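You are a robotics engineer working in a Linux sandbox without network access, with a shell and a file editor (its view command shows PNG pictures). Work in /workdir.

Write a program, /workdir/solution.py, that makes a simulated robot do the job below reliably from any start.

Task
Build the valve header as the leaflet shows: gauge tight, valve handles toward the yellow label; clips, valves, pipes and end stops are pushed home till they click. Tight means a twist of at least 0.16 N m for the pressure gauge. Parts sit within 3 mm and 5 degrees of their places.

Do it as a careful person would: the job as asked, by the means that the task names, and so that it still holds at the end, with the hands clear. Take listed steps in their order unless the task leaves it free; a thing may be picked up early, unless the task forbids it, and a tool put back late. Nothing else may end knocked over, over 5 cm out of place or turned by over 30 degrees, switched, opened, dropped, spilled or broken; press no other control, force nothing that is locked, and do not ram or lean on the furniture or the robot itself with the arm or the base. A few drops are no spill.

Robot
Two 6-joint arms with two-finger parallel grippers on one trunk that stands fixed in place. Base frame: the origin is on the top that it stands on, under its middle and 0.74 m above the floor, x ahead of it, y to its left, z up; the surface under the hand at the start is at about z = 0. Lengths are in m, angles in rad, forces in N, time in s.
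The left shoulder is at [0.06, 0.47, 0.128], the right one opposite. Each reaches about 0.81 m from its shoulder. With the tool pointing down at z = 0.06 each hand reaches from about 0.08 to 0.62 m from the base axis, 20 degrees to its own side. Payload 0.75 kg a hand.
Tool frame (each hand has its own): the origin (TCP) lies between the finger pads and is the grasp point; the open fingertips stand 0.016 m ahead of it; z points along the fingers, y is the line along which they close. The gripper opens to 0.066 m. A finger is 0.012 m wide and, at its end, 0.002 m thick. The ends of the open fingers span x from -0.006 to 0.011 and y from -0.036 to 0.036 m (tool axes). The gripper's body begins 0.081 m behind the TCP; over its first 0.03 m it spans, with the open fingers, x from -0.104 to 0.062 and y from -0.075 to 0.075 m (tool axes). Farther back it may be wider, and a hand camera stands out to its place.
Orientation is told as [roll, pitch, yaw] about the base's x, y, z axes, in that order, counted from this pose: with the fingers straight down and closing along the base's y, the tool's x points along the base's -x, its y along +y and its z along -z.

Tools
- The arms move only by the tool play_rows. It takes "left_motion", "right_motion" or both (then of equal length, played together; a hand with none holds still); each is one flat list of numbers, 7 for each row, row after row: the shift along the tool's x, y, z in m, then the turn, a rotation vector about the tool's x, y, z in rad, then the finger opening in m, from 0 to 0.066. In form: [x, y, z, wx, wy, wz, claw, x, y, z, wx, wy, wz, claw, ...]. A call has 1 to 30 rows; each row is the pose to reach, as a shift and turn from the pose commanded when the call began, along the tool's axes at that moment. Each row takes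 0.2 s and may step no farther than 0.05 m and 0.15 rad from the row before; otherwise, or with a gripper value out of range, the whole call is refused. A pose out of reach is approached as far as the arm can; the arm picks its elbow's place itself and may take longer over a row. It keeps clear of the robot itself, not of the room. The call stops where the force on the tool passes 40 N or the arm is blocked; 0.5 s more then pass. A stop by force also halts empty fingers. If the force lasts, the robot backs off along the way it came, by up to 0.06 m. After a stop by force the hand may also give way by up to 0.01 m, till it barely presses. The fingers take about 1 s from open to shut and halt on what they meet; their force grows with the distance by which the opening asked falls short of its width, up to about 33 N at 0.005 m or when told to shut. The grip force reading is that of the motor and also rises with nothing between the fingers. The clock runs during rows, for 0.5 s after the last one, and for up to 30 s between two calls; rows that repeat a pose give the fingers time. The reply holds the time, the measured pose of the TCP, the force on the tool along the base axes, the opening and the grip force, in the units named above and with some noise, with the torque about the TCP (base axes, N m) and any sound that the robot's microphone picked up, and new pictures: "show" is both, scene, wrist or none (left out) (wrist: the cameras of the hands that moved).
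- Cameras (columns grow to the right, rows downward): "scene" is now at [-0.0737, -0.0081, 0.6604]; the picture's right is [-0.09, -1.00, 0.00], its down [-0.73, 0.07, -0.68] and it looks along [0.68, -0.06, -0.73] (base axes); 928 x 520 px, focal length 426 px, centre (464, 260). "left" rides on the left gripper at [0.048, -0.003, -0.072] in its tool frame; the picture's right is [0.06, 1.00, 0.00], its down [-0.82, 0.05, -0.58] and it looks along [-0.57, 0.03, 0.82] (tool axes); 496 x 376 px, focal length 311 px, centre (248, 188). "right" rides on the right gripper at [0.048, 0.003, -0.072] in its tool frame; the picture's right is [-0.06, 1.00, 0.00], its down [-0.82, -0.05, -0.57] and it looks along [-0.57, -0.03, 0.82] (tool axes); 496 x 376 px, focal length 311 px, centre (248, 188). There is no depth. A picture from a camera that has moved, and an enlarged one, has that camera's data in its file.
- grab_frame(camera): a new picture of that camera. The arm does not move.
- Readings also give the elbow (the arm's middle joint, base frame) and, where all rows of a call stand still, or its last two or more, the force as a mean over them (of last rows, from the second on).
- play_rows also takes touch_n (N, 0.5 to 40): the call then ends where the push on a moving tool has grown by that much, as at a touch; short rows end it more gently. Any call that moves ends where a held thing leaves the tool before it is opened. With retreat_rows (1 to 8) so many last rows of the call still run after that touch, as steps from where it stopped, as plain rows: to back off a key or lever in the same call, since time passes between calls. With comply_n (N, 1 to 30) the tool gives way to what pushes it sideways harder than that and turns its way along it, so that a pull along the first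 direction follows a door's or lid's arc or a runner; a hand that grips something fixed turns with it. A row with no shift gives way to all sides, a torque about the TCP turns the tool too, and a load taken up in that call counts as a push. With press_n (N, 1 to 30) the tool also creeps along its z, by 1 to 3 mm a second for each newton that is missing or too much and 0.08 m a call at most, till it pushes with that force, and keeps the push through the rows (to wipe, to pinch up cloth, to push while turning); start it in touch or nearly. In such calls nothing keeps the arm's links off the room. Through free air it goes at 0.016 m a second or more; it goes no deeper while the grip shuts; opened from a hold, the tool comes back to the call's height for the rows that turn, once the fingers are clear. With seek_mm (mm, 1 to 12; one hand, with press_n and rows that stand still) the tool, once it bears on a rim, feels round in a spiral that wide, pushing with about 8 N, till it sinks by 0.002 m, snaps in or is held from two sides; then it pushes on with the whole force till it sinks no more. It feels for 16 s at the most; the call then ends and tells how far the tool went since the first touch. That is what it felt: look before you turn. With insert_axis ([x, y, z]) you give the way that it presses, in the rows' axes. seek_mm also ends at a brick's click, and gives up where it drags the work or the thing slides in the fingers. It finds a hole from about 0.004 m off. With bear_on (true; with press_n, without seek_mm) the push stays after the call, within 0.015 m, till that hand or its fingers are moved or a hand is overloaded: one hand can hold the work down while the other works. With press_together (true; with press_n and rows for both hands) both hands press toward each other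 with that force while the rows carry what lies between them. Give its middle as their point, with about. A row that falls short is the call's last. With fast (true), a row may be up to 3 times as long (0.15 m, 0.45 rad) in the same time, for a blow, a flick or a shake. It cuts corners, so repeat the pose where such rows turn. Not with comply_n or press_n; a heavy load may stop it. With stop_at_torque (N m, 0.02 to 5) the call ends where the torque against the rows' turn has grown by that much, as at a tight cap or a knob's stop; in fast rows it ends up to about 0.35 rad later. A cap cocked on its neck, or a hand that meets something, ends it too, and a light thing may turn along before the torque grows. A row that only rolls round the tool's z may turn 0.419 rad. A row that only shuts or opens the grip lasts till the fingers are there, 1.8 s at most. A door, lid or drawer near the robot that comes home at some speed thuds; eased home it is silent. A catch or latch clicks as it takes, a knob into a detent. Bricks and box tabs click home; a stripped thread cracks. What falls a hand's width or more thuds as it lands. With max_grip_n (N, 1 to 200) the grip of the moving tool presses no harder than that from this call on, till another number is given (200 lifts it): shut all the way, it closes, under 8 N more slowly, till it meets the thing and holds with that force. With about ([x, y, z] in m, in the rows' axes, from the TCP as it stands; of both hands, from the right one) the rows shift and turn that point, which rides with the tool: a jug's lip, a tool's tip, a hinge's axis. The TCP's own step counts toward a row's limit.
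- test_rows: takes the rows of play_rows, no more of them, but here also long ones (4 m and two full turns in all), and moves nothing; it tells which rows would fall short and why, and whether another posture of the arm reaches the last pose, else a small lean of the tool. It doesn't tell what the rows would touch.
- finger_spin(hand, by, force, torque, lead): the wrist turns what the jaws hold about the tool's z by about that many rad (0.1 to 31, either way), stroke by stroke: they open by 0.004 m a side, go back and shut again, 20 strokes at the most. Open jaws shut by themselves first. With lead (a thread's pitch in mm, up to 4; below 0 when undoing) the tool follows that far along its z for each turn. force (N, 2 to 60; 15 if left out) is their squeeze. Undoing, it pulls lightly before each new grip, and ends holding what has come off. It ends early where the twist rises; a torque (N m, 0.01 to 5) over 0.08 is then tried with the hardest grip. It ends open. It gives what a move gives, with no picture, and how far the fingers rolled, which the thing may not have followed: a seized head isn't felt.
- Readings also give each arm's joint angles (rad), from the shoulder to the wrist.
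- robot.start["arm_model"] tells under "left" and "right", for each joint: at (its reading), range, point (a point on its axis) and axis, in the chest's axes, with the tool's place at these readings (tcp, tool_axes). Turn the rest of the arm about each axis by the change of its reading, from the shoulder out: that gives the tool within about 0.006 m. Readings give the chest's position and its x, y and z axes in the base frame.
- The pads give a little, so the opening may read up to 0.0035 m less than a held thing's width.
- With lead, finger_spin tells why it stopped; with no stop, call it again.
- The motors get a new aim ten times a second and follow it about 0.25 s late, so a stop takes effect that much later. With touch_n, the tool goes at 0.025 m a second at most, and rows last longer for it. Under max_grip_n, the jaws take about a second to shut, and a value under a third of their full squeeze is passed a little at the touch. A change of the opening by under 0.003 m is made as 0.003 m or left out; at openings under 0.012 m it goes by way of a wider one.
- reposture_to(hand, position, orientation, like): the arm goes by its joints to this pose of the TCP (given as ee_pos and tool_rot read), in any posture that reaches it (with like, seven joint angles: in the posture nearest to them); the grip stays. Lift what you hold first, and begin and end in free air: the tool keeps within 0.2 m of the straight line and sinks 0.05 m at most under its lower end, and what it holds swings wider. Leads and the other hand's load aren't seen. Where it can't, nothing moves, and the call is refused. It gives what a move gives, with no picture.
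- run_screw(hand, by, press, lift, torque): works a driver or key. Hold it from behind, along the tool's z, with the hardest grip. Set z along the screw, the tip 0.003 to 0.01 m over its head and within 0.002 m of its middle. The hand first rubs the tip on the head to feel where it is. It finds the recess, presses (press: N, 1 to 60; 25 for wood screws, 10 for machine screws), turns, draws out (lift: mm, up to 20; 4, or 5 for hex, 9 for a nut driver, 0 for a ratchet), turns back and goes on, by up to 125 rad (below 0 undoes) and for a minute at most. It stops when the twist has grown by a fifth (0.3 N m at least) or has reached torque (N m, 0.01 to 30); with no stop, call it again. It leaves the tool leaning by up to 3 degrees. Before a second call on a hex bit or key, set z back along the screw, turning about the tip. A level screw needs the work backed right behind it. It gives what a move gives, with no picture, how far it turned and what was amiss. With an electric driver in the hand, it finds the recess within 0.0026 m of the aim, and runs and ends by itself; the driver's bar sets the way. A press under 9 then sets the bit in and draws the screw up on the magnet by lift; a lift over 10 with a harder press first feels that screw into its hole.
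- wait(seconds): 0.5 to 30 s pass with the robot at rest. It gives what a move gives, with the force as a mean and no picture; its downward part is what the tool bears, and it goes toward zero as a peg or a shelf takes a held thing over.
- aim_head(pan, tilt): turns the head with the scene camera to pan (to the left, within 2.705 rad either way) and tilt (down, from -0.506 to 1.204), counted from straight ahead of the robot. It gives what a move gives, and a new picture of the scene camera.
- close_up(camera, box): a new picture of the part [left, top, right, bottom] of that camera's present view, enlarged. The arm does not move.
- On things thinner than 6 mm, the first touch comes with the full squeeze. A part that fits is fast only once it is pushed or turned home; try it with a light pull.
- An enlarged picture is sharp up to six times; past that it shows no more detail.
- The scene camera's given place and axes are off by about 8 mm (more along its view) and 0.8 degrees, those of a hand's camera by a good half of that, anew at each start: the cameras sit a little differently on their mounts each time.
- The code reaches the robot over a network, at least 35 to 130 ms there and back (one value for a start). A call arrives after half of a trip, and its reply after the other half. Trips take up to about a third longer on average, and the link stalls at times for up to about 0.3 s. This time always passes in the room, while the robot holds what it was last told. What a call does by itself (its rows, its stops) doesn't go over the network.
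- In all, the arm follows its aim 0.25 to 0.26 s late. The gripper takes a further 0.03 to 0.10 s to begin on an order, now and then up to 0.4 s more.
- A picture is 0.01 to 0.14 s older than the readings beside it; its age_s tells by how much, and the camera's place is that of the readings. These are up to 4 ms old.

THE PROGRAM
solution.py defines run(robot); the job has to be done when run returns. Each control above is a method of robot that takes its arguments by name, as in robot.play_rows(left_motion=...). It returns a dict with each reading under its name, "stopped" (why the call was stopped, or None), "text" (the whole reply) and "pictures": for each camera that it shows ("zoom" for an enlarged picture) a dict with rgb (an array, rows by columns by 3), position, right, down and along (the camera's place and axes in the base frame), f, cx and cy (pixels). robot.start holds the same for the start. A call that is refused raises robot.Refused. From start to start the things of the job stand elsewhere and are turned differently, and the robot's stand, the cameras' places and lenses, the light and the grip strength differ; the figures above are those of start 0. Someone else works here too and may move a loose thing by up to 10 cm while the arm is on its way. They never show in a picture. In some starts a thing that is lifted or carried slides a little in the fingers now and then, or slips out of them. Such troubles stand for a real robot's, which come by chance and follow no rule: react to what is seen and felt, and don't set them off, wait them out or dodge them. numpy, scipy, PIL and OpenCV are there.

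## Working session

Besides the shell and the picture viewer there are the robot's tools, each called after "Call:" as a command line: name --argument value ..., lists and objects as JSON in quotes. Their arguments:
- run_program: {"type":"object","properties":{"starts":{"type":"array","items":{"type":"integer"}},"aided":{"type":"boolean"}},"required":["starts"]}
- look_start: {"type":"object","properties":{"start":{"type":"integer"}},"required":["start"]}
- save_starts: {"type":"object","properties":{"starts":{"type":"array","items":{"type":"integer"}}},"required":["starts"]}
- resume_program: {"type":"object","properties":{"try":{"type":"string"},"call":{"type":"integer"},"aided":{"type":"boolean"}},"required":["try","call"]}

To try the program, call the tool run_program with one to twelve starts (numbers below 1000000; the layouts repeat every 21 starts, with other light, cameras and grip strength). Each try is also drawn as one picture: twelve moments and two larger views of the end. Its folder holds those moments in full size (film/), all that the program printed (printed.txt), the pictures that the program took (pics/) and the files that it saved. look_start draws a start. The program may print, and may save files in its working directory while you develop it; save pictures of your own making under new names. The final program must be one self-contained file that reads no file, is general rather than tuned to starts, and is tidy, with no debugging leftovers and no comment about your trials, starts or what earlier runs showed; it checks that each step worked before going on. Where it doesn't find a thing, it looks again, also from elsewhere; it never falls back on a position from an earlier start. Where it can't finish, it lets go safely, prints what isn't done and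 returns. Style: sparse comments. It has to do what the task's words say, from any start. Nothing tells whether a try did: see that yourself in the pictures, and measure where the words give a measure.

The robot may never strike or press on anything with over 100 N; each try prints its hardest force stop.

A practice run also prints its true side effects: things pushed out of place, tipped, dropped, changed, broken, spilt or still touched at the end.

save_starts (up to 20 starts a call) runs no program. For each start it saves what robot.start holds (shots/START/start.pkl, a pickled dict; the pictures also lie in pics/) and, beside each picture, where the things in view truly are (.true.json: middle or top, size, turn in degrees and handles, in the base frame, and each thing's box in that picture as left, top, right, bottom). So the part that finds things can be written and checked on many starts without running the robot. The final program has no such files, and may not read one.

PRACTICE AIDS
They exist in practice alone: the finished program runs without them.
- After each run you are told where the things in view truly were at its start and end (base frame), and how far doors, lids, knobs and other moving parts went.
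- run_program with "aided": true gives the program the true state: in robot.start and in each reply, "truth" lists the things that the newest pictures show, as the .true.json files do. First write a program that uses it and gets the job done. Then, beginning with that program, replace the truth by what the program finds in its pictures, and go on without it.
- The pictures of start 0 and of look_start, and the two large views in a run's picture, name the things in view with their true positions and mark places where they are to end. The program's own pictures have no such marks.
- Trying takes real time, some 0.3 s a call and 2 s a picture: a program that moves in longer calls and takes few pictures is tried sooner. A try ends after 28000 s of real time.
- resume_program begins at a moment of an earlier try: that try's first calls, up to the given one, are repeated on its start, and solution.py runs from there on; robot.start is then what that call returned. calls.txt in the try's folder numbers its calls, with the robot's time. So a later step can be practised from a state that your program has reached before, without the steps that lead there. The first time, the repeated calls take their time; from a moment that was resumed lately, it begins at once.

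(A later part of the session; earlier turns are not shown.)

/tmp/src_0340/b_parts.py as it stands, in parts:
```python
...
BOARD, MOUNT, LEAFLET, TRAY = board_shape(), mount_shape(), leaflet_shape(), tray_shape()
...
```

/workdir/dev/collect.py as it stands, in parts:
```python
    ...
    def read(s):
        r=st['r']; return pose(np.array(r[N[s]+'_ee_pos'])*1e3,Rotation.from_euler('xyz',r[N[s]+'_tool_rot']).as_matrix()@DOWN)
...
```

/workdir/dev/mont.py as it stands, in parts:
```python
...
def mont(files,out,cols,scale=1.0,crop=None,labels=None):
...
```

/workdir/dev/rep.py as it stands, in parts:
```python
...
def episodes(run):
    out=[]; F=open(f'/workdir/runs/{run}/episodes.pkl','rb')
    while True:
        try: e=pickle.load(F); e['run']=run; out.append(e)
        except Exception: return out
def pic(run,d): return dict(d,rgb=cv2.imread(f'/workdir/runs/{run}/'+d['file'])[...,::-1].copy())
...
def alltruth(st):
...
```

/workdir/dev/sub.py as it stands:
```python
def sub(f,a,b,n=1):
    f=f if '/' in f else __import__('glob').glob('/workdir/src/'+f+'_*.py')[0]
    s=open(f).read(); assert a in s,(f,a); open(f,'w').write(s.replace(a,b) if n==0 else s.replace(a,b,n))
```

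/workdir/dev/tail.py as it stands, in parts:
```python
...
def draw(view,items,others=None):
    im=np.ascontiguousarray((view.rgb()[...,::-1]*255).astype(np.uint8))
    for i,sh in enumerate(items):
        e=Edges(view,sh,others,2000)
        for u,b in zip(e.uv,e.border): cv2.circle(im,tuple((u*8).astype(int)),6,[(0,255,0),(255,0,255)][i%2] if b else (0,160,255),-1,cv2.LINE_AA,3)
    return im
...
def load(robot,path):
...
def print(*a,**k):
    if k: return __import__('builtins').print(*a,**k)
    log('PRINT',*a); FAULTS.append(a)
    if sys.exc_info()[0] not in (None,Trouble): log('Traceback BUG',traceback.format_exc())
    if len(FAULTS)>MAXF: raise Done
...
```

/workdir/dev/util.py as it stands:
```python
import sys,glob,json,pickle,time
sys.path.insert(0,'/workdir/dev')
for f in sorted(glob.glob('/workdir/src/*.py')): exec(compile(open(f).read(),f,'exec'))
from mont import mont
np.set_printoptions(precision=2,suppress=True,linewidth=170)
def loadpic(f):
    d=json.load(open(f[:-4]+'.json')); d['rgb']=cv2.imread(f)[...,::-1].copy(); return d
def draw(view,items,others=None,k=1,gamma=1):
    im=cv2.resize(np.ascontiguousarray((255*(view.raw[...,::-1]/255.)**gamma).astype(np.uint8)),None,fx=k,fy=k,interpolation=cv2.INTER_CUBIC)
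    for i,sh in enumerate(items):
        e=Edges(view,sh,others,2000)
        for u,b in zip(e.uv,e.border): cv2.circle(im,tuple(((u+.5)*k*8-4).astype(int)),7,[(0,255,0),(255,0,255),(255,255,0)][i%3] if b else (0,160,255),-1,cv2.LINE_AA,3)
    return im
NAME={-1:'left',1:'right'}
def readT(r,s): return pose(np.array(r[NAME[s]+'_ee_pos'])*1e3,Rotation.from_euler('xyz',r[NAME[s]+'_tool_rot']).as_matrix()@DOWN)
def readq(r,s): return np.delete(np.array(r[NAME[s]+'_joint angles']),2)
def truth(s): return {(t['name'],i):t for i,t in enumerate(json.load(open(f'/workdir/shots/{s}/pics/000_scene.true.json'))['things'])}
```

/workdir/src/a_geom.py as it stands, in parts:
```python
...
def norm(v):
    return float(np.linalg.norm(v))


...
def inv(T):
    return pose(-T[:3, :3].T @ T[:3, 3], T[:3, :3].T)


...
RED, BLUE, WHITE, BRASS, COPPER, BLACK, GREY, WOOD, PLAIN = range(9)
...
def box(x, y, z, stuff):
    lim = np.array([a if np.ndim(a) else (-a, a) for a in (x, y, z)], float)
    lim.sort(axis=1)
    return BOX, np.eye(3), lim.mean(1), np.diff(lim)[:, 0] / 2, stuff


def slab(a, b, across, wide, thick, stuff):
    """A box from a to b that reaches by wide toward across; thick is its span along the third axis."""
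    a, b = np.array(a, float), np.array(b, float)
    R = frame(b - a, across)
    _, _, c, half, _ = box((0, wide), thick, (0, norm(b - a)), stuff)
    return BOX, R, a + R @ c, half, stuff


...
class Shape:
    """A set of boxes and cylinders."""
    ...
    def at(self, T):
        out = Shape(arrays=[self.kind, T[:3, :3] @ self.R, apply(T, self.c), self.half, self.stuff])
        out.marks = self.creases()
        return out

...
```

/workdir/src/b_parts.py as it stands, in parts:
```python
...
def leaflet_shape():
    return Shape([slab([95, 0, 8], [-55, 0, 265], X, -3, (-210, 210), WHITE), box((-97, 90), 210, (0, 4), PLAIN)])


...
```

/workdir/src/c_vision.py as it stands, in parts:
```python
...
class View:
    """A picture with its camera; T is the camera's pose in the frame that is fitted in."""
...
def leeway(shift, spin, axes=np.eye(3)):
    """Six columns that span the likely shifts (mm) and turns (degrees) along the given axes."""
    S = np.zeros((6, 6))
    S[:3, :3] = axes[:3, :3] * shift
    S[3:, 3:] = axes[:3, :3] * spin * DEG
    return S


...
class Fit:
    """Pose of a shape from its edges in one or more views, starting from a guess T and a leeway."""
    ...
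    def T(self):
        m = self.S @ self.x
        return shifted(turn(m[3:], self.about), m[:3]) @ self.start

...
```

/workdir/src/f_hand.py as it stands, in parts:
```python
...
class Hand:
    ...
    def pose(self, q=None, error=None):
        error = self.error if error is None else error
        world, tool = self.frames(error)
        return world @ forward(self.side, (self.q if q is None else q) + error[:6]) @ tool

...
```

Call:
run_program --starts '[221,1061,224,225,226,227,230,242]' --aided true

```text
start 221: the program ran to its end; ended at 1519 s after 900 calls; force stops 0; side effects: none; picture: runs/067_start221/film.png
truly, at the start (base frame, m): brass header middle [0.575, 0.041, 0.039], turned 90.0 degrees; saddle clip middle [0.628, -0.052, 0.024], turned -66.0 degrees; saddle clip middle [0.621, 0.339, 0.024], turned -77.0 degrees; pressure gauge middle [0.538, 0.333, 0.025], turned 28.0 degrees; red push-fit valve middle [0.602, -0.174, 0.024], turned 118.0 degrees; white push-fit valve middle [0.48, -0.161, 0.024], turned 126.0 degrees; blue push-fit valve middle [0.328, -0.076, 0.024], turned -155.0 degrees; red pipe length middle [0.52, 0.285, 0.057], turned 90.0 degrees; white pipe length middle [0.445, 0.285, 0.057], turned 90.0 degrees; blue pipe length middle [0.37, 0.285, 0.057], turned 90.0 degrees; red end stop middle [0.611, -0.265, 0.025], turned 134.0 degrees; white end stop middle [0.512, 0.412, 0.011], turned -117.0 degrees; blue end stop middle [0.301, -0.275, 0.011], turned 138.0 degrees; leaflet middle [0.172, 0.04, 0.133], turned 90.0 degrees; header mount middle [0.425, 0.05, 0.042], turned 90.0 degrees; valve header board middle [0.485, 0.05, 0.016], turned 90.0 degrees
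truly, at the end (base frame, m): brass header middle [0.424, 0.042, 0.066], turned 90.0 degrees; saddle clip middle [0.425, -0.074, 0.068], turned -89.0 degrees; saddle clip middle [0.424, 0.176, 0.068], turned -90.0 degrees; pressure gauge middle [0.424, 0.137, 0.107], turned 90.0 degrees; red push-fit valve middle [0.431, -0.027, 0.105], turned 90.0 degrees; white push-fit valve middle [0.431, 0.028, 0.105], turned 89.0 degrees; blue push-fit valve middle [0.431, 0.082, 0.105], turned 87.0 degrees; red pipe length middle [0.424, -0.027, 0.16], turned 149.0 degrees; white pipe length middle [0.424, 0.028, 0.16], turned 150.0 degrees; blue pipe length middle [0.424, 0.082, 0.16], turned -165.0 degrees; red end stop middle [0.424, -0.027, 0.198], turned 163.0 degrees; white end stop middle [0.424, 0.028, 0.198], turned -102.0 degrees; blue end stop middle [0.424, 0.082, 0.198], turned -149.0 degrees; scrap tray middle [0.3, 0.495, 0.013], turned 90.0 degrees

start 1061: the program ran to its end; ended at 1353 s after 743 calls; force stops 0; side effects: none; picture: runs/067_start1061/film.png
truly, at the start (base frame, m): brass header middle [0.575, 0.041, 0.039], turned 90.0 degrees; saddle clip middle [0.628, -0.052, 0.024], turned -66.0 degrees; saddle clip middle [0.621, 0.339, 0.024], turned -77.0 degrees; pressure gauge middle [0.538, 0.333, 0.025], turned 28.0 degrees; red push-fit valve middle [0.602, -0.174, 0.024], turned 118.0 degrees; white push-fit valve middle [0.48, -0.161, 0.024], turned 126.0 degrees; blue push-fit valve middle [0.328, -0.076, 0.024], turned -155.0 degrees; red pipe length middle [0.52, 0.285, 0.057], turned 90.0 degrees; white pipe length middle [0.445, 0.285, 0.057], turned 90.0 degrees; blue pipe length middle [0.37,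 0.285, 0.057], turned 90.0 degrees; red end stop middle [0.611, -0.265, 0.025], turned 134.0 degrees; white end stop middle [0.512, 0.412, 0.011], turned -117.0 degrees; blue end stop middle [0.301, -0.275, 0.011], turned 138.0 degrees; leaflet middle [0.172, 0.04, 0.133], turned 90.0 degrees; header mount middle [0.425, 0.05, 0.042], turned 90.0 degrees; valve header board middle [0.485, 0.05, 0.016], turned 90.0 degrees
truly, at the end (base frame, m): brass header middle [0.424, 0.042, 0.066], turned 90.0 degrees; saddle clip middle [0.425, -0.074, 0.068], turned -89.0 degrees; saddle clip middle [0.423, 0.176, 0.068], turned -90.0 degrees; pressure gauge middle [0.424, 0.137, 0.107], turned 90.0 degrees; red push-fit valve middle [0.602, -0.174, 0.024], turned 118.0 degrees; white push-fit valve middle [0.48, -0.16, 0.024], turned 126.0 degrees; blue push-fit valve middle [0.328, -0.076, 0.024], turned -155.0 degrees; red pipe length middle [0.52, 0.285, 0.057], turned 90.0 degrees; white pipe length middle [0.445, 0.284, 0.057], turned 97.0 degrees; blue pipe length middle [0.37, 0.285, 0.057], turned 90.0 degrees; red end stop middle [0.611, -0.265, 0.025], turned 134.0 degrees; white end stop middle [0.512, 0.412, 0.011], turned -117.0 degrees; blue end stop middle [0.301, -0.275, 0.011], turned 138.0 degrees; scrap tray middle [0.3, 0.495, 0.013], turned 90.0 degrees

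start 224: the program ran to its end; ended at 1306 s after 734 calls; force stops 1, the hardest at 40 N; side effects: none; picture: runs/067_start224/film.png
truly, at the start (base frame, m): brass header middle [0.575, 0.041, 0.039], turned 90.0 degrees; saddle clip middle [0.538, -0.205, 0.024], turned -61.0 degrees; saddle clip middle [0.636, 0.033, 0.016], turned -89.0 degrees; pressure gauge middle [0.562, 0.341, 0.025], turned -59.0 degrees; red push-fit valve middle [0.517, -0.154, 0.024], turned -103.0 degrees; white push-fit valve middle [0.449, -0.242, 0.024], turned 135.0 degrees; blue push-fit valve middle [0.395, -0.174, 0.024], turned -168.0 degrees; red pipe length middle [0.52, 0.285, 0.057], turned 90.0 degrees; white pipe length middle [0.445, 0.285, 0.057], turned 90.0 degrees; blue pipe length middle [0.37, 0.285, 0.057], turned 90.0 degrees; red end stop middle [0.552, -0.281, 0.025], turned -88.0 degrees; white end stop middle [0.474, 0.377, 0.025], turned 122.0 degrees; blue end stop middle [0.489, -0.336, 0.011], turned -59.0 degrees; leaflet middle [0.179, 0.019, 0.133], turned 84.0 degrees; header mount middle [0.425, 0.05, 0.042], turned 90.0 degrees; valve header board middle [0.485, 0.05, 0.016], turned 90.0 degrees
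truly, at the end (base frame, m): brass header middle [0.424, 0.042, 0.066], turned 90.0 degrees; saddle clip middle [0.424, -0.074, 0.068], turned 90.0 degrees; saddle clip middle [0.425, 0.176, 0.068], turned 90.0 degrees; pressure gauge middle [0.424, 0.137, 0.107], turned 89.0 degrees; red push-fit valve middle [0.43, -0.027, 0.105], turned 90.0 degrees; white push-fit valve middle [0.431, 0.028, 0.105], turned 90.0 degrees; blue push-fit valve middle [0.431, 0.083, 0.105], turned 90.0 degrees; red pipe length middle [0.423, -0.027, 0.16], turned 135.0 degrees; white pipe length middle [0.424, 0.028, 0.16], turned 165.0 degrees; blue pipe length middle [0.424, 0.083, 0.161], turned -44.0 degrees; red end stop middle [0.424, -0.027, 0.198], turned -43.0 degrees; white end stop middle [0.424, 0.028, 0.198], turned 62.0 degrees; blue end stop middle [0.424, 0.083, 0.198], turned -44.0 degrees; scrap tray middle [0.3, 0.495, 0.013], turned 90.0 degrees

start 225: the program ran to its end; ended at 1129 s after 647 calls; force stops 0; side effects: none; picture: runs/067_start225/film.png
truly, at the start (base frame, m): brass header middle [0.575, -0.009, 0.039], turned 90.0 degrees; saddle clip middle [0.445, -0.221, 0.024], turned -97.0 degrees; saddle clip middle [0.595, 0.194, 0.024], turned 96.0 degrees; pressure gauge middle [0.579, 0.294, 0.025], turned -105.0 degrees; red push-fit valve middle [0.525, -0.181, 0.024], turned -17.0 degrees; white push-fit valve middle [0.626, -0.148, 0.024], turned -28.0 degrees; blue push-fit valve middle [0.332, -0.239, 0.024], turned 59.0 degrees; red pipe length middle [0.52, 0.235, 0.057], turned 90.0 degrees; white pipe length middle [0.445, 0.235, 0.057], turned 90.0 degrees; blue pipe length middle [0.37, 0.235,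 0.057], turned 90.0 degrees; red end stop middle [0.327, -0.366, 0.011], turned -77.0 degrees; white end stop middle [0.488, 0.283, 0.025], turned -12.0 degrees; blue end stop middle [0.685, -0.278, 0.011], turned 71.0 degrees; leaflet middle [0.193, 0.015, 0.133], turned 91.0 degrees; header mount middle [0.425, 0.0, 0.042], turned 90.0 degrees; valve header board middle [0.485, 0.0, 0.016], turned 90.0 degrees
truly, at the end (base frame, m): brass header middle [0.425, -0.009, 0.066], turned 90.0 degrees; saddle clip middle [0.425, -0.125, 0.068], turned -90.0 degrees; saddle clip middle [0.426, 0.125, 0.068], turned 89.0 degrees; pressure gauge middle [0.426, 0.086, 0.107], turned 90.0 degrees; red push-fit valve middle [0.432, -0.078, 0.105], turned 89.0 degrees; white push-fit valve middle [0.432, -0.023, 0.105], turned 89.0 degrees; blue push-fit valve middle [0.432, 0.032, 0.105], turned 90.0 degrees; red pipe length middle [0.425, -0.078, 0.16], turned 120.0 degrees; white pipe length middle [0.425, -0.023, 0.16], turned 135.0 degrees; blue pipe length middle [0.426, 0.032, 0.16], turned 164.0 degrees; red end stop middle [0.425, -0.078, 0.198], turned -108.0 degrees; white end stop middle [0.426, -0.023, 0.198], turned 32.0 degrees; blue end stop middle [0.426, 0.032, 0.198], turned 104.0 degrees; scrap tray middle [0.3, 0.445, 0.013], turned 90.0 degrees

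start 226: the program ran to its end; ended at 1203 s after 713 calls; force stops 0; side effects: none; picture: runs/067_start226/film.png
truly, at the start (base frame, m): brass header middle [0.575, 0.041, 0.039], turned 90.0 degrees; saddle clip middle [0.561, -0.244, 0.024], turned 123.0 degrees; saddle clip middle [0.573, 0.271, 0.024], turned -101.0 degrees; pressure gauge middle [0.599, 0.326, 0.025], turned 47.0 degrees; red push-fit valve middle [0.512, -0.07, 0.024], turned 152.0 degrees; white push-fit valve middle [0.428, -0.222, 0.024], turned -83.0 degrees; blue push-fit valve middle [0.309, -0.02, 0.02], turned 149.0 degrees; red pipe length middle [0.52, 0.285, 0.057], turned 90.0 degrees; white pipe length middle [0.445, 0.285, 0.057], turned 90.0 degrees; blue pipe length middle [0.37, 0.285, 0.057], turned 90.0 degrees; red end stop middle [0.642, -0.13, 0.025], turned -180.0 degrees; white end stop middle [0.468, 0.45, 0.011], turned 112.0 degrees; blue end stop middle [0.338, -0.275, 0.025], turned -53.0 degrees; leaflet middle [0.168, -0.048, 0.133], turned 88.0 degrees; header mount middle [0.425, 0.05, 0.042], turned 90.0 degrees; valve header board middle [0.485, 0.05, 0.016], turned 90.0 degrees
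truly, at the end (base frame, m): brass header middle [0.424, 0.042, 0.066], turned 90.0 degrees; saddle clip middle [0.424, -0.074, 0.068], turned -90.0 degrees; saddle clip middle [0.424, 0.176, 0.068], turned -90.0 degrees; pressure gauge middle [0.424, 0.137, 0.107], turned 90.0 degrees; red push-fit valve middle [0.43, -0.027, 0.105], turned 89.0 degrees; white push-fit valve middle [0.43, 0.028, 0.105], turned 91.0 degrees; blue push-fit valve middle [0.43, 0.083, 0.105], turned 91.0 degrees; red pipe length middle [0.423, -0.027, 0.16], turned 118.0 degrees; white pipe length middle [0.423, 0.028, 0.16], turned 150.0 degrees; blue pipe length middle [0.422, 0.082, 0.16], turned -142.0 degrees; red end stop middle [0.423, -0.027, 0.198], turned -150.0 degrees; white end stop middle [0.423, 0.028, 0.198], turned 113.0 degrees; blue end stop middle [0.422, 0.081, 0.198], turned -126.0 degrees; scrap tray middle [0.3, 0.495, 0.013], turned 90.0 degrees

start 227: the program ran to its end; ended at 1137 s after 669 calls; force stops 0; side effects: none; picture: runs/067_start227/film.png
truly, at the start (base frame, m): brass header middle [0.61, 0.007, 0.039], turned -84.0 degrees; saddle clip middle [0.606, -0.32, 0.024], turned -69.0 degrees; saddle clip middle [0.628, 0.236, 0.024], turned 1.0 degrees; pressure gauge middle [0.533, 0.24, 0.025], turned -169.0 degrees; red push-fit valve middle [0.45, -0.344, 0.024], turned 69.0 degrees; white push-fit valve middle [0.635, -0.26, 0.024], turned 42.0 degrees; blue push-fit valve middle [0.33, -0.219, 0.024], turned 86.0 degrees; red pipe length middle [0.52, 0.185, 0.057], turned 90.0 degrees; white pipe length middle [0.445, 0.185, 0.057], turned 90.0 degrees; blue pipe length middle [0.37, 0.185, 0.057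], turned 90.0 degrees; red end stop middle [0.683, -0.218, 0.011], turned 80.0 degrees; white end stop middle [0.417, 0.254, 0.025], turned -84.0 degrees; blue end stop middle [0.607, -0.39, 0.025], turned 72.0 degrees; leaflet middle [0.181, -0.056, 0.133], turned 92.0 degrees; header mount middle [0.425, -0.05, 0.042], turned 90.0 degrees; valve header board middle [0.485, -0.05, 0.016], turned 90.0 degrees
truly, at the end (base frame, m): brass header middle [0.424, -0.058, 0.066], turned 90.0 degrees; saddle clip middle [0.424, -0.174, 0.068], turned -90.0 degrees; saddle clip middle [0.425, 0.076, 0.068], turned -90.0 degrees; pressure gauge middle [0.424, 0.037, 0.107], turned 90.0 degrees; red push-fit valve middle [0.431, -0.127, 0.105], turned 89.0 degrees; white push-fit valve middle [0.431, -0.072, 0.105], turned 88.0 degrees; blue push-fit valve middle [0.431, -0.017, 0.105], turned 91.0 degrees; red pipe length middle [0.424, -0.127, 0.16], turned 149.0 degrees; white pipe length middle [0.424, -0.072, 0.16], turned 134.0 degrees; blue pipe length middle [0.424, -0.017, 0.16], turned 151.0 degrees; red end stop middle [0.424, -0.127, 0.198], turned 80.0 degrees; white end stop middle [0.424, -0.072, 0.198], turned -68.0 degrees; blue end stop middle [0.424, -0.017, 0.198], turned 102.0 degrees; scrap tray middle [0.3, 0.395, 0.013], turned 90.0 degrees

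start 230: the program ran to its end; ended at 1357 s after 740 calls; force stops 0; side effects: none; picture: runs/067_start230/film.png
truly, at the start (base frame, m): brass header middle [0.566, 0.094, 0.039], turned -85.0 degrees; saddle clip middle [0.558, -0.142, 0.024], turned -71.0 degrees; saddle clip middle [0.607, 0.312, 0.024], turned -72.0 degrees; pressure gauge middle [0.537, 0.349, 0.025], turned -168.0 degrees; red push-fit valve middle [0.59, -0.241, 0.024], turned 162.0 degrees; white push-fit valve middle [0.43, -0.237, 0.024], turned 163.0 degrees; blue push-fit valve middle [0.31, -0.113, 0.02], turned 139.0 degrees; red pipe length middle [0.52, 0.285, 0.057], turned 90.0 degrees; white pipe length middle [0.445, 0.285, 0.057], turned 90.0 degrees; blue pipe length middle [0.37, 0.285, 0.057], turned 90.0 degrees; red end stop middle [0.394, -0.327, 0.011], turned 56.0 degrees; white end stop middle [0.423, 0.454, 0.011], turned 65.0 degrees; blue end stop middle [0.529, -0.354, 0.011], turned 103.0 degrees; leaflet middle [0.167, 0.099, 0.133], turned 87.0 degrees; header mount middle [0.425, 0.05, 0.042], turned 90.0 degrees; valve header board middle [0.485, 0.05, 0.016], turned 90.0 degrees
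truly, at the end (base frame, m): brass header middle [0.424, 0.042, 0.066], turned 90.0 degrees; saddle clip middle [0.424, -0.074, 0.068], turned -90.0 degrees; saddle clip middle [0.424, 0.176, 0.068], turned -90.0 degrees; pressure gauge middle [0.424, 0.137, 0.107], turned 90.0 degrees; red push-fit valve middle [0.431, -0.027, 0.105], turned 90.0 degrees; white push-fit valve middle [0.431, 0.028, 0.105], turned 90.0 degrees; blue push-fit valve middle [0.431, 0.083, 0.105], turned 90.0 degrees; red pipe length middle [0.424, -0.027, 0.16], turned 135.0 degrees; white pipe length middle [0.424, 0.029, 0.161], turned 166.0 degrees; blue pipe length middle [0.424, 0.083, 0.16], turned -44.0 degrees; red end stop middle [0.424, -0.027, 0.198], turned -34.0 degrees; white end stop middle [0.425, 0.029, 0.198], turned -145.0 degrees; blue end stop middle [0.424, 0.083, 0.198], turned 60.0 degrees; scrap tray middle [0.3, 0.495, 0.013], turned 90.0 degrees

start 242: the program ran to its end; ended at 1347 s after 731 calls; force stops 0; side effects: none; picture: runs/067_start242/film.png
truly, at the start (base frame, m): brass header middle [0.575, 0.041, 0.039], turned 90.0 degrees; saddle clip middle [0.628, -0.052, 0.024], turned -66.0 degrees; saddle clip middle [0.621, 0.339, 0.024], turned -77.0 degrees; pressure gauge middle [0.538, 0.333, 0.025], turned 28.0 degrees; red push-fit valve middle [0.602, -0.174, 0.024], turned 118.0 degrees; white push-fit valve middle [0.48, -0.161, 0.024], turned 126.0 degrees; blue push-fit valve middle [0.328, -0.076, 0.024], turned -155.0 degrees; red pipe length middle [0.52, 0.285, 0.057], turned 90.0 degrees; white pipe length middle [0.445, 0.285, 0.057], turned 90.0 degrees; blue pipe length middle [0.37, 0.285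, 0.057], turned 90.0 degrees; red end stop middle [0.611, -0.265, 0.025], turned 134.0 degrees; white end stop middle [0.512, 0.412, 0.011], turned -117.0 degrees; blue end stop middle [0.301, -0.275, 0.011], turned 138.0 degrees; leaflet middle [0.172, 0.04, 0.133], turned 90.0 degrees; header mount middle [0.425, 0.05, 0.042], turned 90.0 degrees; valve header board middle [0.485, 0.05, 0.016], turned 90.0 degrees
truly, at the end (base frame, m): brass header middle [0.425, 0.04, 0.066], turned 90.0 degrees; saddle clip middle [0.424, -0.076, 0.068], turned -90.0 degrees; saddle clip middle [0.426, 0.174, 0.068], turned -91.0 degrees; pressure gauge middle [0.425, 0.135, 0.107], turned 89.0 degrees; red push-fit valve middle [0.431, -0.028, 0.105], turned 91.0 degrees; white push-fit valve middle [0.432, 0.027, 0.105], turned 90.0 degrees; blue push-fit valve middle [0.432, 0.081, 0.105], turned 88.0 degrees; red pipe length middle [0.425, -0.028, 0.16], turned 120.0 degrees; white pipe length middle [0.424, 0.027, 0.16], turned 150.0 degrees; blue pipe length middle [0.425, 0.081, 0.16], turned -165.0 degrees; red end stop middle [0.425, -0.028, 0.198], turned -167.0 degrees; white end stop middle [0.424, 0.027, 0.198], turned -101.0 degrees; blue end stop middle [0.425, 0.081, 0.198], turned -165.0 degrees; scrap tray middle [0.3, 0.495, 0.013], turned 90.0 degrees
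```

```bash
cd /workdir && dev/F 067 16
```

```text
== 067_start1061 [743] END t=1353 real=1795 robot=1462
[376] PRINT blue valve: the blue valve is not to be found
[406] PRINT blue valve: the blue valve is not to be found
[438] PRINT blue valve: the blue valve is not to be found
[467] PRINT blue valve: the blue valve is not to be found
[497] PRINT blue valve: the blue valve is not to be found
[527] PRINT blue valve: the blue valve is not to be found
[559] PRINT blue valve: the blue valve is not to be found
[589] PRINT blue valve: the blue valve is not to be found
[621] PRINT blue valve: the blue valve is not to be found
[654] PRINT blue valve: the blue valve is not to be found
[683] PRINT blue valve: the blue valve is not to be found
[713] PRINT blue valve: the blue valve is not to be found
[743] PRINT blue valve: the blue valve is not to be found
[743] DONE
taps: he1 fc1 sc5 ga1 
== 067_start221 [900] END t=1517 real=2439 robot=2068
[92] PRINT first clip: the first clip is not to be seen
[99] PRINT first clip: the first clip is not to be seen
[106] PRINT first clip: the first clip is not to be seen
[113] PRINT first clip: the first clip is not to be seen
[120] PRINT first clip: the first clip is not to be seen
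[127] PRINT first clip: the first clip is not to be seen
[134] PRINT first clip: the first clip is not to be seen
[573] NOTE feel red pipe False 4
[592] NOTE feel red pipe False 4
[608] NOTE feel red pipe False 4
[624] NOTE feel red pipe False 4
[640] NOTE feel red pipe False 4
[659] NOTE feel red pipe False 4
[661] PRINT red pipe: it does not go in
[796] NOTE feel red stop False 4
[809] NOTE feel red stop False 4
taps: he1 fc1 sc2 ga1 bv1 wv1 rv1 rp4! rp4! rp4! rp4! rp4! rp4! rp1 wp1 bp2 rs4! rs4! rs2 ws1 bs2 
== 067_start224 [734] END t=1304 real=1993 robot=1641
[78] PRINT first clip: the first clip is not to be seen
[90]    ! play_rows stopped in row 2 (left hand): the force on the tool passed its limit at 40 N (the readings are from after the 
[90] PRINT first clip: stopped in row 2 (left hand): the force on the tool passed its limit at 40 N (the readings are from after t
taps: he1 fc1 sc1 ga1 bv2 wv3 rv2 rp1 wp1 bp1 rs1 ws1 bs1 
== 067_start225 [647] END t=1128 real=1761 robot=1494
[265]    ! play_rows stopped in row 11 (right hand): the held thing left the tool; the commanded pose is now the measured one []
[265] PRINT blue valve: stopped in row 11 (right hand): the held thing left the tool; the commanded pose is now the measured one
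[335]    ! play_rows stopped in row 6 (right hand): the held thing left the tool; the commanded pose is now the measured one []
[335] PRINT white valve: it slipped out of the fingers
taps: he1 fc3 sc1 ga1 bv1 wv3 rv1 rp1 wp1 bp1 rs1 ws1 bs1 
== 067_start226 [713] END t=1202 real=1956 robot=1664
[594] PRINT red stop: the red stop does not lie as thought
[625] NOTE feel red stop False 4
taps: he2 fc1 sc1 ga1 bv1 wv1 rv1 rp1 wp1 bp2 rs4! rs1 ws1 bs1 
== 067_start227 [669] END t=1136 real=1867 robot=1600
[200]    ! play_rows  ['heard: pop, pop']
[475] NOTE feel red pipe False 4
taps: he1 fc1 sc3 ga1 bv1 wv1 rv3 rp4! rp2 wp2 bp1 rs1 ws2 bs1 
== 067_start230 [740] END t=1356 real=2112 robot=1764
[506] NOTE feel red pipe False 4
[519] NOTE feel red pipe False 4
taps: he1 he1 fc1 sc1 ga2 bv1 wv1 rv6 rp4! rp4! rp1 wp4 bp1 rs1 ws3 bs1 
== 067_start242 [731] END t=1345 real=2028 robot=1704
[640] NOTE feel white stop False 4
[683] PRINT blue stop: out of reach
taps: he2 fc1 sc2 ga1 bv4 wv1 rv1 rp1 wp2 bp1 rs1 ws4! ws1 bs1 
```

```bash
cd /workdir && head -32 runs/067_start1061/log.txt | cut -c1-150; grep -n "blue valve" runs/067_start1061/log.txt | cut -c1-120 | sed -n '1,34p'
```

```text
[7]   inspect header 2 None (array([572.9,  32.9,  31. ]), array([ 0.1,  0.1, 10. ]))
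[8]   inspect blue valve 1 None False
[9]   ends white valve 0.35 0.30 lead 0.05 [8.  6.  0.2]
[9]   inspect white valve 1 None (array([ 480.7, -177.3,   26.2]), array([8. , 6. , 0.2]))
[10]   ends red valve 0.45 0.34 lead 0.11 [ 8.9  4.6 -0.1]
[10]   inspect red valve 1 None (array([ 601.1, -191.6,   25.7]), array([ 8.9,  4.6, -0.1]))
[11]   ends gauge lead 1.00
[11]   inspect gauge 1 None (array([539.2, 315.2,  26.6]), array([ 5. , -8.7, -0.1]))
[12]   inspect first clip 3 None (array([621.7, 323.9,  26. ]), array([-0., -0., 10.]))
[13]   inspect second clip 2 None (array([626.3, -66. ,  26.1]), array([-0., -0., 10.]))
[14]   inspect blue stop 2 None (array([ 300.1, -287.8,   10.8]), array([ 0.2,  0.1, 10. ]))
[17]   inspect white stop 3 None False
[18]   inspect red stop 1 None (array([ 609.3, -278.9,   24.6]), array([ 0.1, -0. , 10. ]))
[20]   inspect blue valve 0 None False
[22]   inspect white stop 2 None False
[22] mount [426.   37.1  14. ] clutter [array([247.7,  55.5, 135.8]), array([305.6, 484.7,   1.5])]
[22]   header (array([572.9,  32.9,  31. ]), array([ 0.1,  0.1, 10. ]))
[22]   blue pipe (array([372.4, 272.5,  56.5]), array([ 0.,  0., 10.]))
[22]   white pipe (array([447.4, 272. ,  56.5]), array([ 0.,  0., 10.]))
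[22]   red pipe (array([522.4, 271.6,  56.5]), array([ 0.,  0., 10.]))
[22]   blue valve False
[22]   white valve (array([ 480.7, -177.3,   26.2]), array([8. , 6. , 0.2]))
[22]   red valve (array([ 601.1, -191.6,   25.7]), array([ 8.9,  4.6, -0.1]))
[22]   gauge (array([539.2, 315.2,  26.6]), array([ 5. , -8.7, -0.1]))
[22]   first clip (array([621.7, 323.9,  26. ]), array([-0., -0., 10.]))
[22]   second clip (array([626.3, -66. ,  26.1]), array([-0., -0., 10.]))
[22]   blue stop (array([ 300.1, -287.8,   10.8]), array([ 0.2,  0.1, 10. ]))
[22]   white stop False
[22]   red stop (array([ 609.3, -278.9,   24.6]), array([ 0.1, -0. , 10. ]))
[28]   locate left 0.49 n271 [  2.2 -10.4  -0.3][ 0.2 -0.5  0.2]
[28]   locate left 0.36 n387 [-0.5 -1.8 -1.7][ 0.5  0.  -0.3]
[28]   locate left 0.42 n257 [-0.8 -1.1 -0.5][-0.1  0.1 -0.1]
2:[8]   inspect blue valve 1 None False
14:[20]   inspect blue valve 0 None False
21:[22]   blue valve False
51:[52]   inspect blue valve 0 None False
53:[57]   inspect blue valve 0 None False
76:[84]   inspect blue valve 0 None False
78:[89]   inspect blue valve 0 None False
105:[118]   inspect blue valve 0 None False
107:[123]   inspect blue valve 0 None False
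166:[187]   inspect blue valve 0 None False
168:[192]   inspect blue valve 0 None False
284:[350]   inspect blue valve 0 None False
286:[355]   inspect blue valve 0 None False
290:[360]   inspect blue valve 0 left False
292:[362]   inspect blue valve 0 left False
294:[364]   inspect blue valve 0 left False
296:[366]   inspect blue valve 0 left False
298:[370]   inspect blue valve 0 right False
300:[372]   inspect blue valve 0 right False
302:[374]   inspect blue valve 0 right False
304:[376]   inspect blue valve 0 right False
305:[376] PRINT blue valve: the blue valve is not to be found
306:[379]   inspect blue valve 0 None False
308:[384]   inspect blue valve 0 None False
311:[390]   inspect blue valve 0 left False
313:[392]   inspect blue valve 0 left False
315:[394]   inspect blue valve 0 left False
317:[396]   inspect blue valve 0 left False
319:[400]   inspect blue valve 0 right False
321:[402]   inspect blue valve 0 right False
323:[404]   inspect blue valve 0 right False
325:[406]   inspect blue valve 0 right False
326:[406] PRINT blue valve: the blue valve is not to be found
328:[412]   inspect blue valve 0 None False
```

```bash
cd /workdir && cat > /tmp/g.py <<'E'
exec(open('/workdir/dev/rep.py').read())
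run='067_start1061'
e=episodes(run)[0]; L=pickle.loads(episodes(run)[1]['head'])[0]
v=View(pic(run,e['pics'][0]),L['eyes']['gain']); v.T=L['eyes']['wide']['T']
fs=[Fit([v], LEAFLET, pose([x, y, 0]), leeway([12, 12, .5], [.1, .1, 3]), tries=200) for x in (165, 195) for y in range(-120, 181, 25)]
fs.sort(key=lambda f:-f.score)
for f in fs[:8]: print('%.2f'%f.score,f.T[:2,3],f.x)
ims=[draw(v,[LEAFLET.at(fs[0].T)],k=2)[450:1040,400:1450],draw(v,[LEAFLET.at(pose([172,27,0]))],k=2)[450:1040,400:1450]]
mont(ims,'/tmp/m.png',2,.7)
E
python3 /tmp/g.py
for d in runs/06[57]*/ runs/05[37]*/; do echo $(basename $d) $(grep -m1 "clutter" $d/log.txt | sed 's/.*clutter//; s/array//g') ; done
```

```text
0.22 [228.65  28.17] [ 2.8  -2.24  0.07 -0.   -0.21 -0.16]
0.21 [227.98  27.83] [ 5.25 -0.18  0.12 -0.   -0.13 -0.18]
0.18 [228.96 -20.77] [ 2.83 -0.06  0.05 -0.01 -0.21  0.04]
0.17 [232.61 114.04] [ 3.13 -1.33  0.1  -0.01 -0.08 -0.06]
0.15 [229.27 104.57] [ 2.86 -0.04  0.07  0.   -0.1  -0.36]
0.14 [232.94 154.66] [ 3.16 -0.03  0.09 -0.01 -0.04 -0.11]
0.12 [233.01 175.33] [ 3.17 -0.39  0.1   0.01 -0.04 -0.11]
0.11 [173.88 113.96] [ 0.74  0.75  0.01 -0.01  0.06  0.07]
065_start105 [([182.3, -20.5, 135.8]), ([292.1, 499.5, 1.5])]
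065_start1057 [([212.3, 27.7, 135.8]), ([306. , 495.7, 1.5])]
065_start1059 [([214.6, 22.9, 135.8]), ([319.5, 512.1, 1.5])]
065_start106 [([229.2, -3.5, 135.9]), ([316.9, 401.3, 1.5])]
065_start110 [([225. , 114.9, 135.7]), ([302. , 491.9, 1.5])]
065_start123 [([194.5, 79.9, 135.8]), ([297.8, 453.5, 1.5])]
065_start124 [([196.6, 99.9, 135.8]), ([297.3, 493.1, 1.5])]
065_start129 [([204.9, -64.2, 135.7]), ([309.9, 391.6, 1.5])]
067_start1061 [([247.7, 55.5, 135.8]), ([305.6, 484.7, 1.5])]
067_start221 [([207. , 44.6, 135.7]), ([319.7, 501.2, 1.5])]
067_start224 [([230. , -20. , 135.7]), ([287.5, 489.3, 1.5])]
067_start225 [([195.5, 12.4, 135.8]), ([286.5, 444.3, 1.5])]
067_start226 [([196.9, -54.5, 135.7]), ([311.5, 490.8, 1.5])]
067_start227 [([209.4, -59. , 135.8]), ([305.1, 392.8, 1.5])]
067_start230 [([171.1, 92.7, 135.8]), ([287.8, 490.8, 1.5])]
067_start242 [([184.8, 37.1, 135.8]), ([291.2, 495.3, 1.5])]
053_start1060 [([179.9, 47.3, 135.7]), ([285.2, 496.8, 1.5])]
053_start1061
053_start65 [([215. , 137.7, 135.7]), ([313.7, 489.4, 1.5])]
053_start69 [([184. , -69.7, 135.8]), ([294.7, 394.3, 1.5])]
053_start70 [([212.4, 35.1, 135.8]), ([302.4, 503.8, 1.5])]
053_start71 [([192.8, 26.8, 135.7]), ([300.8, 492.9, 1.5])]
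053_start72 [([203.9, 6.8, 135.8]), ([309.1, 494.4, 1.5])]
053_start88 [([186.2, 153.3, 135.8]), ([301.8, 508.3, 1.5])]
057_start100 [([195.4, -55.2, 135.8]), ([307.4, 491.3, 1.5])]
057_start101 [([176.1, -55.2, 135.7]), ([276.8, 396.8, 1.5])]
057_start102
057_start103 [([197.7, 111.8, 135.8]), ([296.3, 505.2, 1.5])]
057_start104 [([192.4, 97. , 135.8]), ([305.1, 496.6, 1.5])]
057_start1041 [([190.7, -30.9, 135.8]), ([283.7, 392.9, 1.5])]
057_start105 [([182.2, -20.4, 135.8]), ([291.6, 499.1, 1.5])]
057_start1057 [([212.3, 27.7, 135.8]), ([306.1, 495.7, 1.5])]
057_start1059 [([214.2, 23. , 135.8]), ([319. , 511.9, 1.5])]
057_start106 [([228.5, -3.7, 135.9]), ([316.3, 400.7, 1.5])]
057_start1061 [([247.8, 27.6, 135.8]), ([305.6, 484.7, 1.5])]
057_start108
```

View /tmp/m.png

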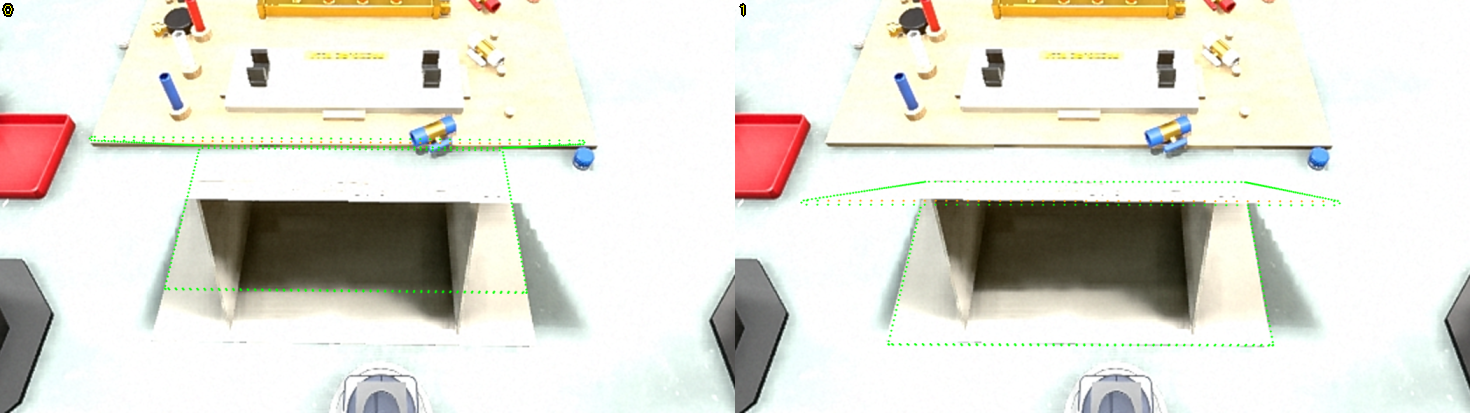

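```bash
cd /workdir && cat > /tmp/g.py <<'E'
exec(open('/workdir/dev/rep.py').read())
ims=[]
for run,xy,yaw in (('067_start230',(167,99),-3),('067_start227',(181,-56),2)):
    e=episodes(run)[0]; L=pickle.loads(episodes(run)[1]['head'])[0]
    v=View(pic(run,e['pics'][0]),L['eyes']['gain']); v.T=L['eyes']['wide']['T']
    c=L['clutter'][0]; sh=Shape(arrays=c); T=pose(sh.c[1]-sh.R[1]@LEAFLET.c[1],sh.R[1]); print(T[:3,3],L['mount'][:3,3])
    im=draw(v,[LEAFLET.at(T)],k=3)[800:1500,700:2100]
    ims.append(im)
    pickle.dump((v.T,T,v.f,v.centre),open(f'/tmp/lf_{run}.pkl','wb'))
mont(ims,'/tmp/m.png',1,1)
E
python3 /tmp/g.py
```

```text
[152.28  93.73   0.07] [409.36  43.08  14.  ]
[190.59 -59.94   0.1 ] [433.6  -51.87  14.  ]
```

View /tmp/m.png

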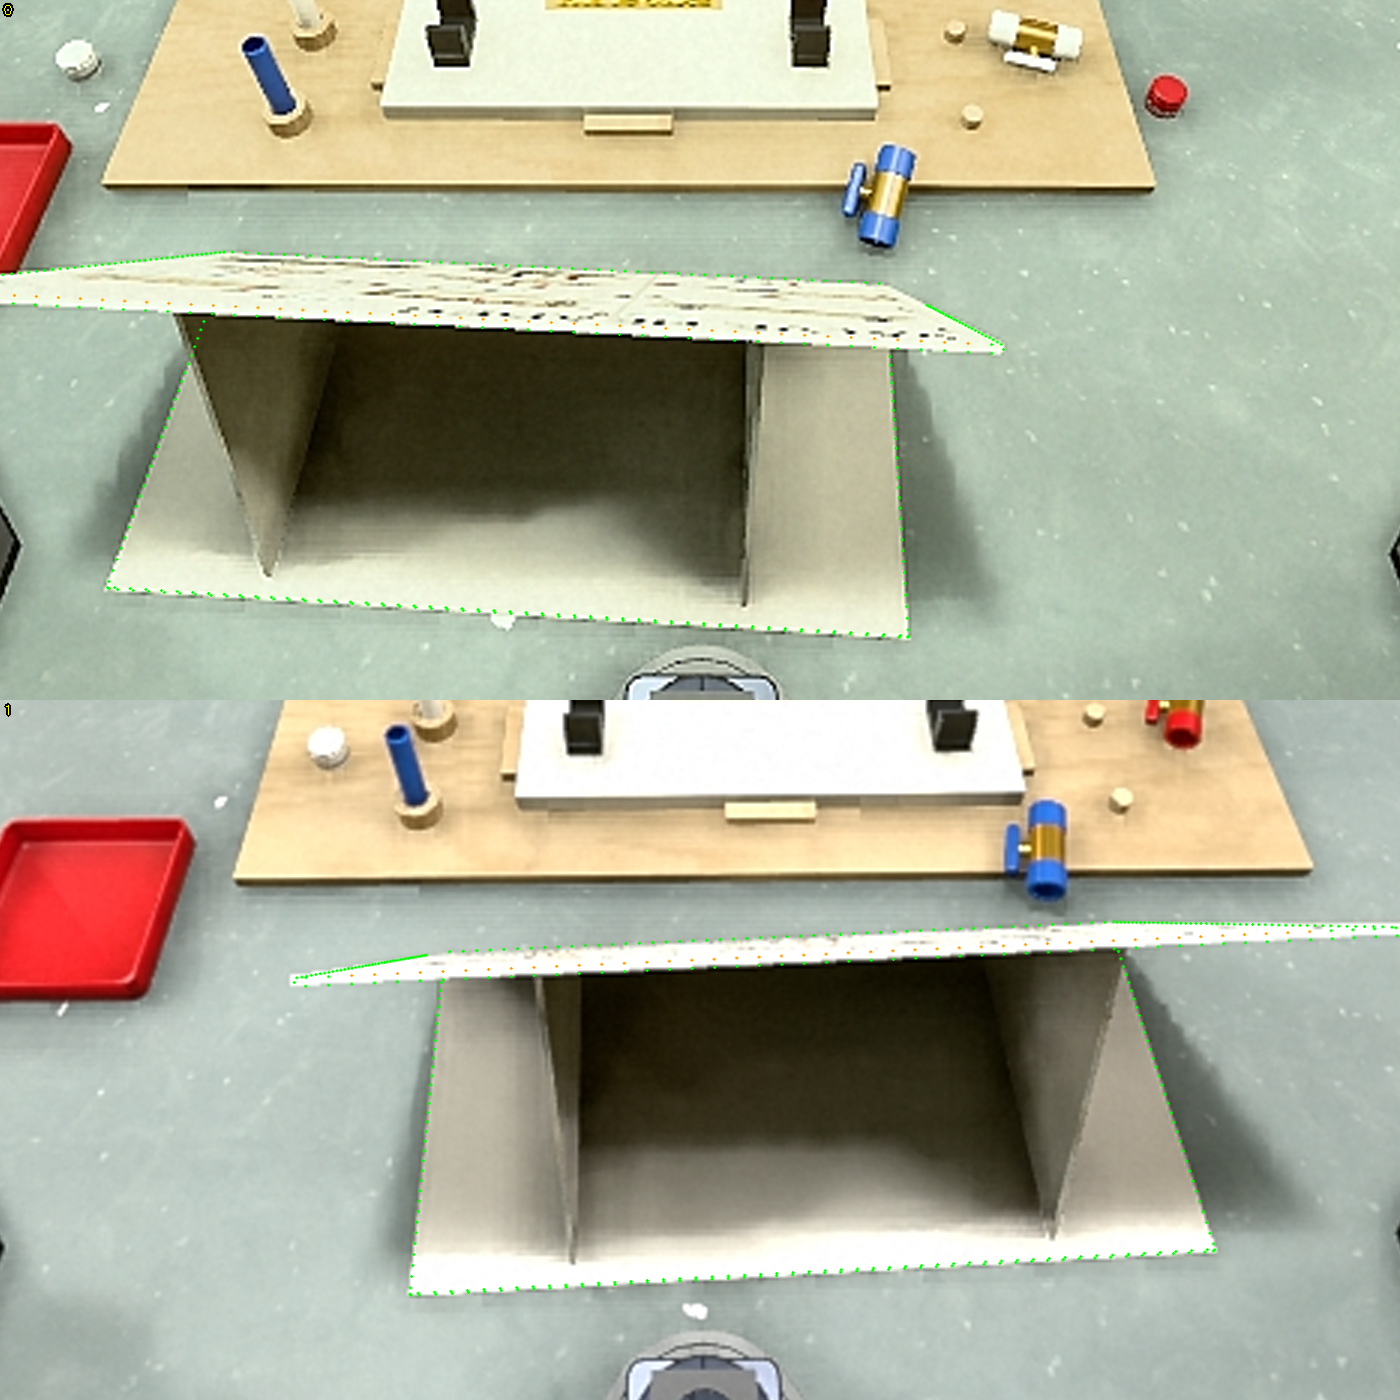

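```bash
cd /workdir && cat > /tmp/g.py <<'E'
exec(open('/workdir/dev/rep.py').read())
for run,pts in (('067_start230',[(268,575),(745,605),(176,315),(765,343)]),('067_start227',[(575,563),(1052,538),(536,278),(1118,250)])):
    C,T,f,c=pickle.load(open(f'/tmp/lf_{run}.pkl','rb')); C=inv(T)@C; o=C[:3,3]; ys=[]
    for i,p in enumerate(pts):
        uv=(np.array(p)+[700,800]+.5)/3-.5; d=C[:3,:3]@np.r_[(uv-c)/f,1]
        if i<2: P=o+d*(4-o[2])/d[2]; ys.append(P[1])
        else: P=o+d*(ys[i-2]-o[1])/d[1]
        print(P)
E
python3 /tmp/g.py
cat > /tmp/lf.py <<'E'
exec(open('/workdir/dev/rep.py').read())
import re
runs=sys.argv[1:]
for run in runs:
    try: E=episodes(run); e=E[0]; L=pickle.loads(E[1]['head'])[0]
    except Exception: continue
    v=View(pic(run,e['pics'][0]),L['eyes']['gain']); v.T=L['eyes']['wide']['T']
    th=alltruth(int(run.split('start')[1])); t=[x for x in th if 'leaflet' in x['name']][0]; m=[x for x in th if 'mount' in x['name']][0]
    want=(np.array(t['centre'])-m['centre'])[:2]*1e3+L['mount'][:2,3]
    t0=time.time(); fs=[Fit([v], LEAFLET, pose([L['mount'][0,3]+x, y, 0]), leeway([12, 12, .5], [.1, .1, 3]), tries=200) for x in (-260,-230) for y in range(-120, 181, 25)]
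    fs.sort(key=lambda f:-f.score); b=fs[0]; o=[f for f in fs if norm(f.T[:2,3]-b.T[:2,3])>15][0]
    print(run,'%.2f next %.2f'%(b.score,o.score),b.T[:2,3]-want,'n',sum(norm(f.T[:2,3]-b.T[:2,3])<8 for f in fs),'%.1fs'%(time.time()-t0),flush=True)
E
cd runs; python3 /tmp/lf.py 067* 065_start1059 065_start1057 057_start1061
```

```text
[-86.96 126.57   4.  ]
[ -87.62 -126.25    4.  ]
[-31.05 126.57 198.9 ]
[ -40.07 -126.25  221.62]
[-86.96 125.4    4.  ]
[ -87.4  -125.97    4.  ]
[-39.08 125.4  225.66]
[ -24.48 -125.97  198.69]
067_start1061 0.22 next 0.18 [55.57  0.71] n 2 0.4s
067_start221 0.39 next 0.24 [-0.31  0.93] n 7 0.4s
067_start224 0.21 next 0.17 [ 9.22 -3.7 ] n 6 0.3s
067_start225 0.46 next 0.38 [0.74 1.36] n 6 0.4s
067_start226 0.38 next 0.21 [0.02 0.23] n 8 0.4s
067_start227 0.40 next 0.34 [ 1.   -1.91] n 7 0.4s
067_start230 0.39 next 0.23 [0.88 1.62] n 7 0.4s
067_start242 0.46 next 0.35 [ 0.31 -2.25] n 8 0.4s
065_start1059 0.38 next 0.29 [ 1.06 -0.58] n 6 0.3s
065_start1057 0.40 next 0.30 [-0.    0.27] n 6 0.4s
057_start1061 0.23 next 0.20 [56.27  0.91] n 1 0.4s
```

```bash
cd /workdir && cat > /tmp/e.py <<'E'
exec(open('dev/sub.py').read())
sub('b','''    return Shape([slab([95, 0, 8], [-55, 0, 265], X, -3, (-210, 210), WHITE), box((-97, 90), 210, (0, 4), PLAIN)])
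''','''    """The leaflet on its stand, with the stand's two ribs and the shade between them."""
    ribs = [slab([-87, y, 4], [-28, y, 215], X, 2, 1, PLAIN) for y in (-126, 126)]
    return Shape([slab([95, 0, 8], [-55, 0, 265], X, -3, (-210, 210), WHITE), box((-97, 90), 210, (0, 4), PLAIN),
                  box((-25, 85), 125, (4, 4.3), BLACK)] + ribs)
''')
E
python3 /tmp/e.py; cd runs; python3 /tmp/lf.py 067* 065* 057* 053* 04[5-9]* 2>&1 | sort -k2 | awk '{print}' | head -60
```

```text
045_start62 0.04 next 0.03 [ 20.98 -37.32] n 1 0.4s
067_start1061 0.17 next 0.13 [2.08 1.61] n 7 0.5s
057_start1061 0.18 next 0.13 [2.14 1.58] n 6 0.5s
067_start224 0.21 next 0.12 [ 5.03 -2.04] n 6 0.4s
053_start1060 0.26 next 0.18 [ 2.01 -0.19] n 6 0.5s
053_start88 0.29 next 0.12 [4.86 1.23] n 8 0.5s
047_start88 0.29 next 0.12 [4.92 1.02] n 8 0.5s
057_start1041 0.29 next 0.17 [ 2.39 -0.79] n 7 0.5s
047_start98 0.30 next 0.15 [2.39 1.25] n 8 0.5s
057_start100 0.31 next 0.14 [ 1.26 -0.74] n 8 0.5s
053_start72 0.31 next 0.17 [ 0.41 -0.85] n 9 0.5s
046_start64 0.31 next 0.22 [ 1.44 -3.29] n 8 0.5s
067_start226 0.32 next 0.14 [0.08 0.05] n 8 0.5s
053_start71 0.32 next 0.15 [ 0.42 -1.16] n 8 0.5s
046_start79 0.32 next 0.16 [1.25 0.27] n 9 0.5s
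053_start65 0.32 next 0.17 [-0.19  0.17] n 8 0.4s
047_start96 0.32 next 0.18 [1.76 4.27] n 8 0.5s
057_start106 0.32 next 0.20 [2.35 3.86] n 8 0.5s
065_start106 0.32 next 0.20 [2.87 3.87] n 7 0.5s
053_start69 0.32 next 0.21 [ 1.48 -2.93] n 8 0.5s
047_start63 0.33 next 0.18 [ 2.17 -0.38] n 7 0.5s
067_start221 0.33 next 0.19 [-0.22  0.96] n 8 0.5s
067_start230 0.34 next 0.14 [1.08 1.97] n 8 0.5s
065_start1057 0.34 next 0.18 [0.   0.16] n 10 0.5s
067_start227 0.34 next 0.20 [ 1.04 -2.2 ] n 8 0.5s
057_start1057 0.34 next 0.21 [0.03 0.23] n 8 0.5s
065_start124 0.34 next 0.24 [1.26 1.83] n 7 0.5s
047_start83 0.35 next 0.15 [-0.06  0.68] n 8 0.5s
057_start104 0.35 next 0.16 [-0.89 -1.43] n 7 0.4s
065_start129 0.35 next 0.18 [ 0.31 -1.11] n 9 0.5s
065_start110 0.35 next 0.19 [-1.28 -0.4 ] n 8 0.5s
046_start78 0.35 next 0.21 [-0.13 -1.26] n 8 0.5s
046_start73 0.35 next 0.23 [0.36 0.4 ] n 7 0.4s
046_start77 0.36 next 0.15 [ 1.09 -2.13] n 8 0.5s
046_start67 0.36 next 0.18 [0.7  2.71] n 8 0.5s
047_start66 0.36 next 0.19 [ 0.76 -0.26] n 8 0.5s
065_start105 0.36 next 0.19 [ 1.07 -1.89] n 7 0.5s
065_start1059 0.36 next 0.19 [ 1.15 -0.81] n 7 0.4s
053_start70 0.36 next 0.23 [ 0.18 -1.58] n 9 0.4s
067_start242 0.37 next 0.17 [ 0.38 -2.04] n 8 0.5s
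057_start1059 0.37 next 0.19 [ 0.95 -0.75] n 6 0.4s
057_start105 0.37 next 0.20 [ 1.04 -1.92] n 8 0.4s
046_start75 0.37 next 0.21 [ 0.11 -4.24] n 7 0.5s
067_start225 0.37 next 0.21 [0.88 1.24] n 9 0.5s
057_start101 0.38 next 0.19 [0.14 0.11] n 8 0.5s
065_start123 0.39 next 0.24 [0.19 0.73] n 8 0.5s
047_start99 0.41 next 0.30 [1.66 0.05] n 8 0.5s
046_start68 0.42 next 0.27 [ 0.48 -2.85] n 8 0.4s
```

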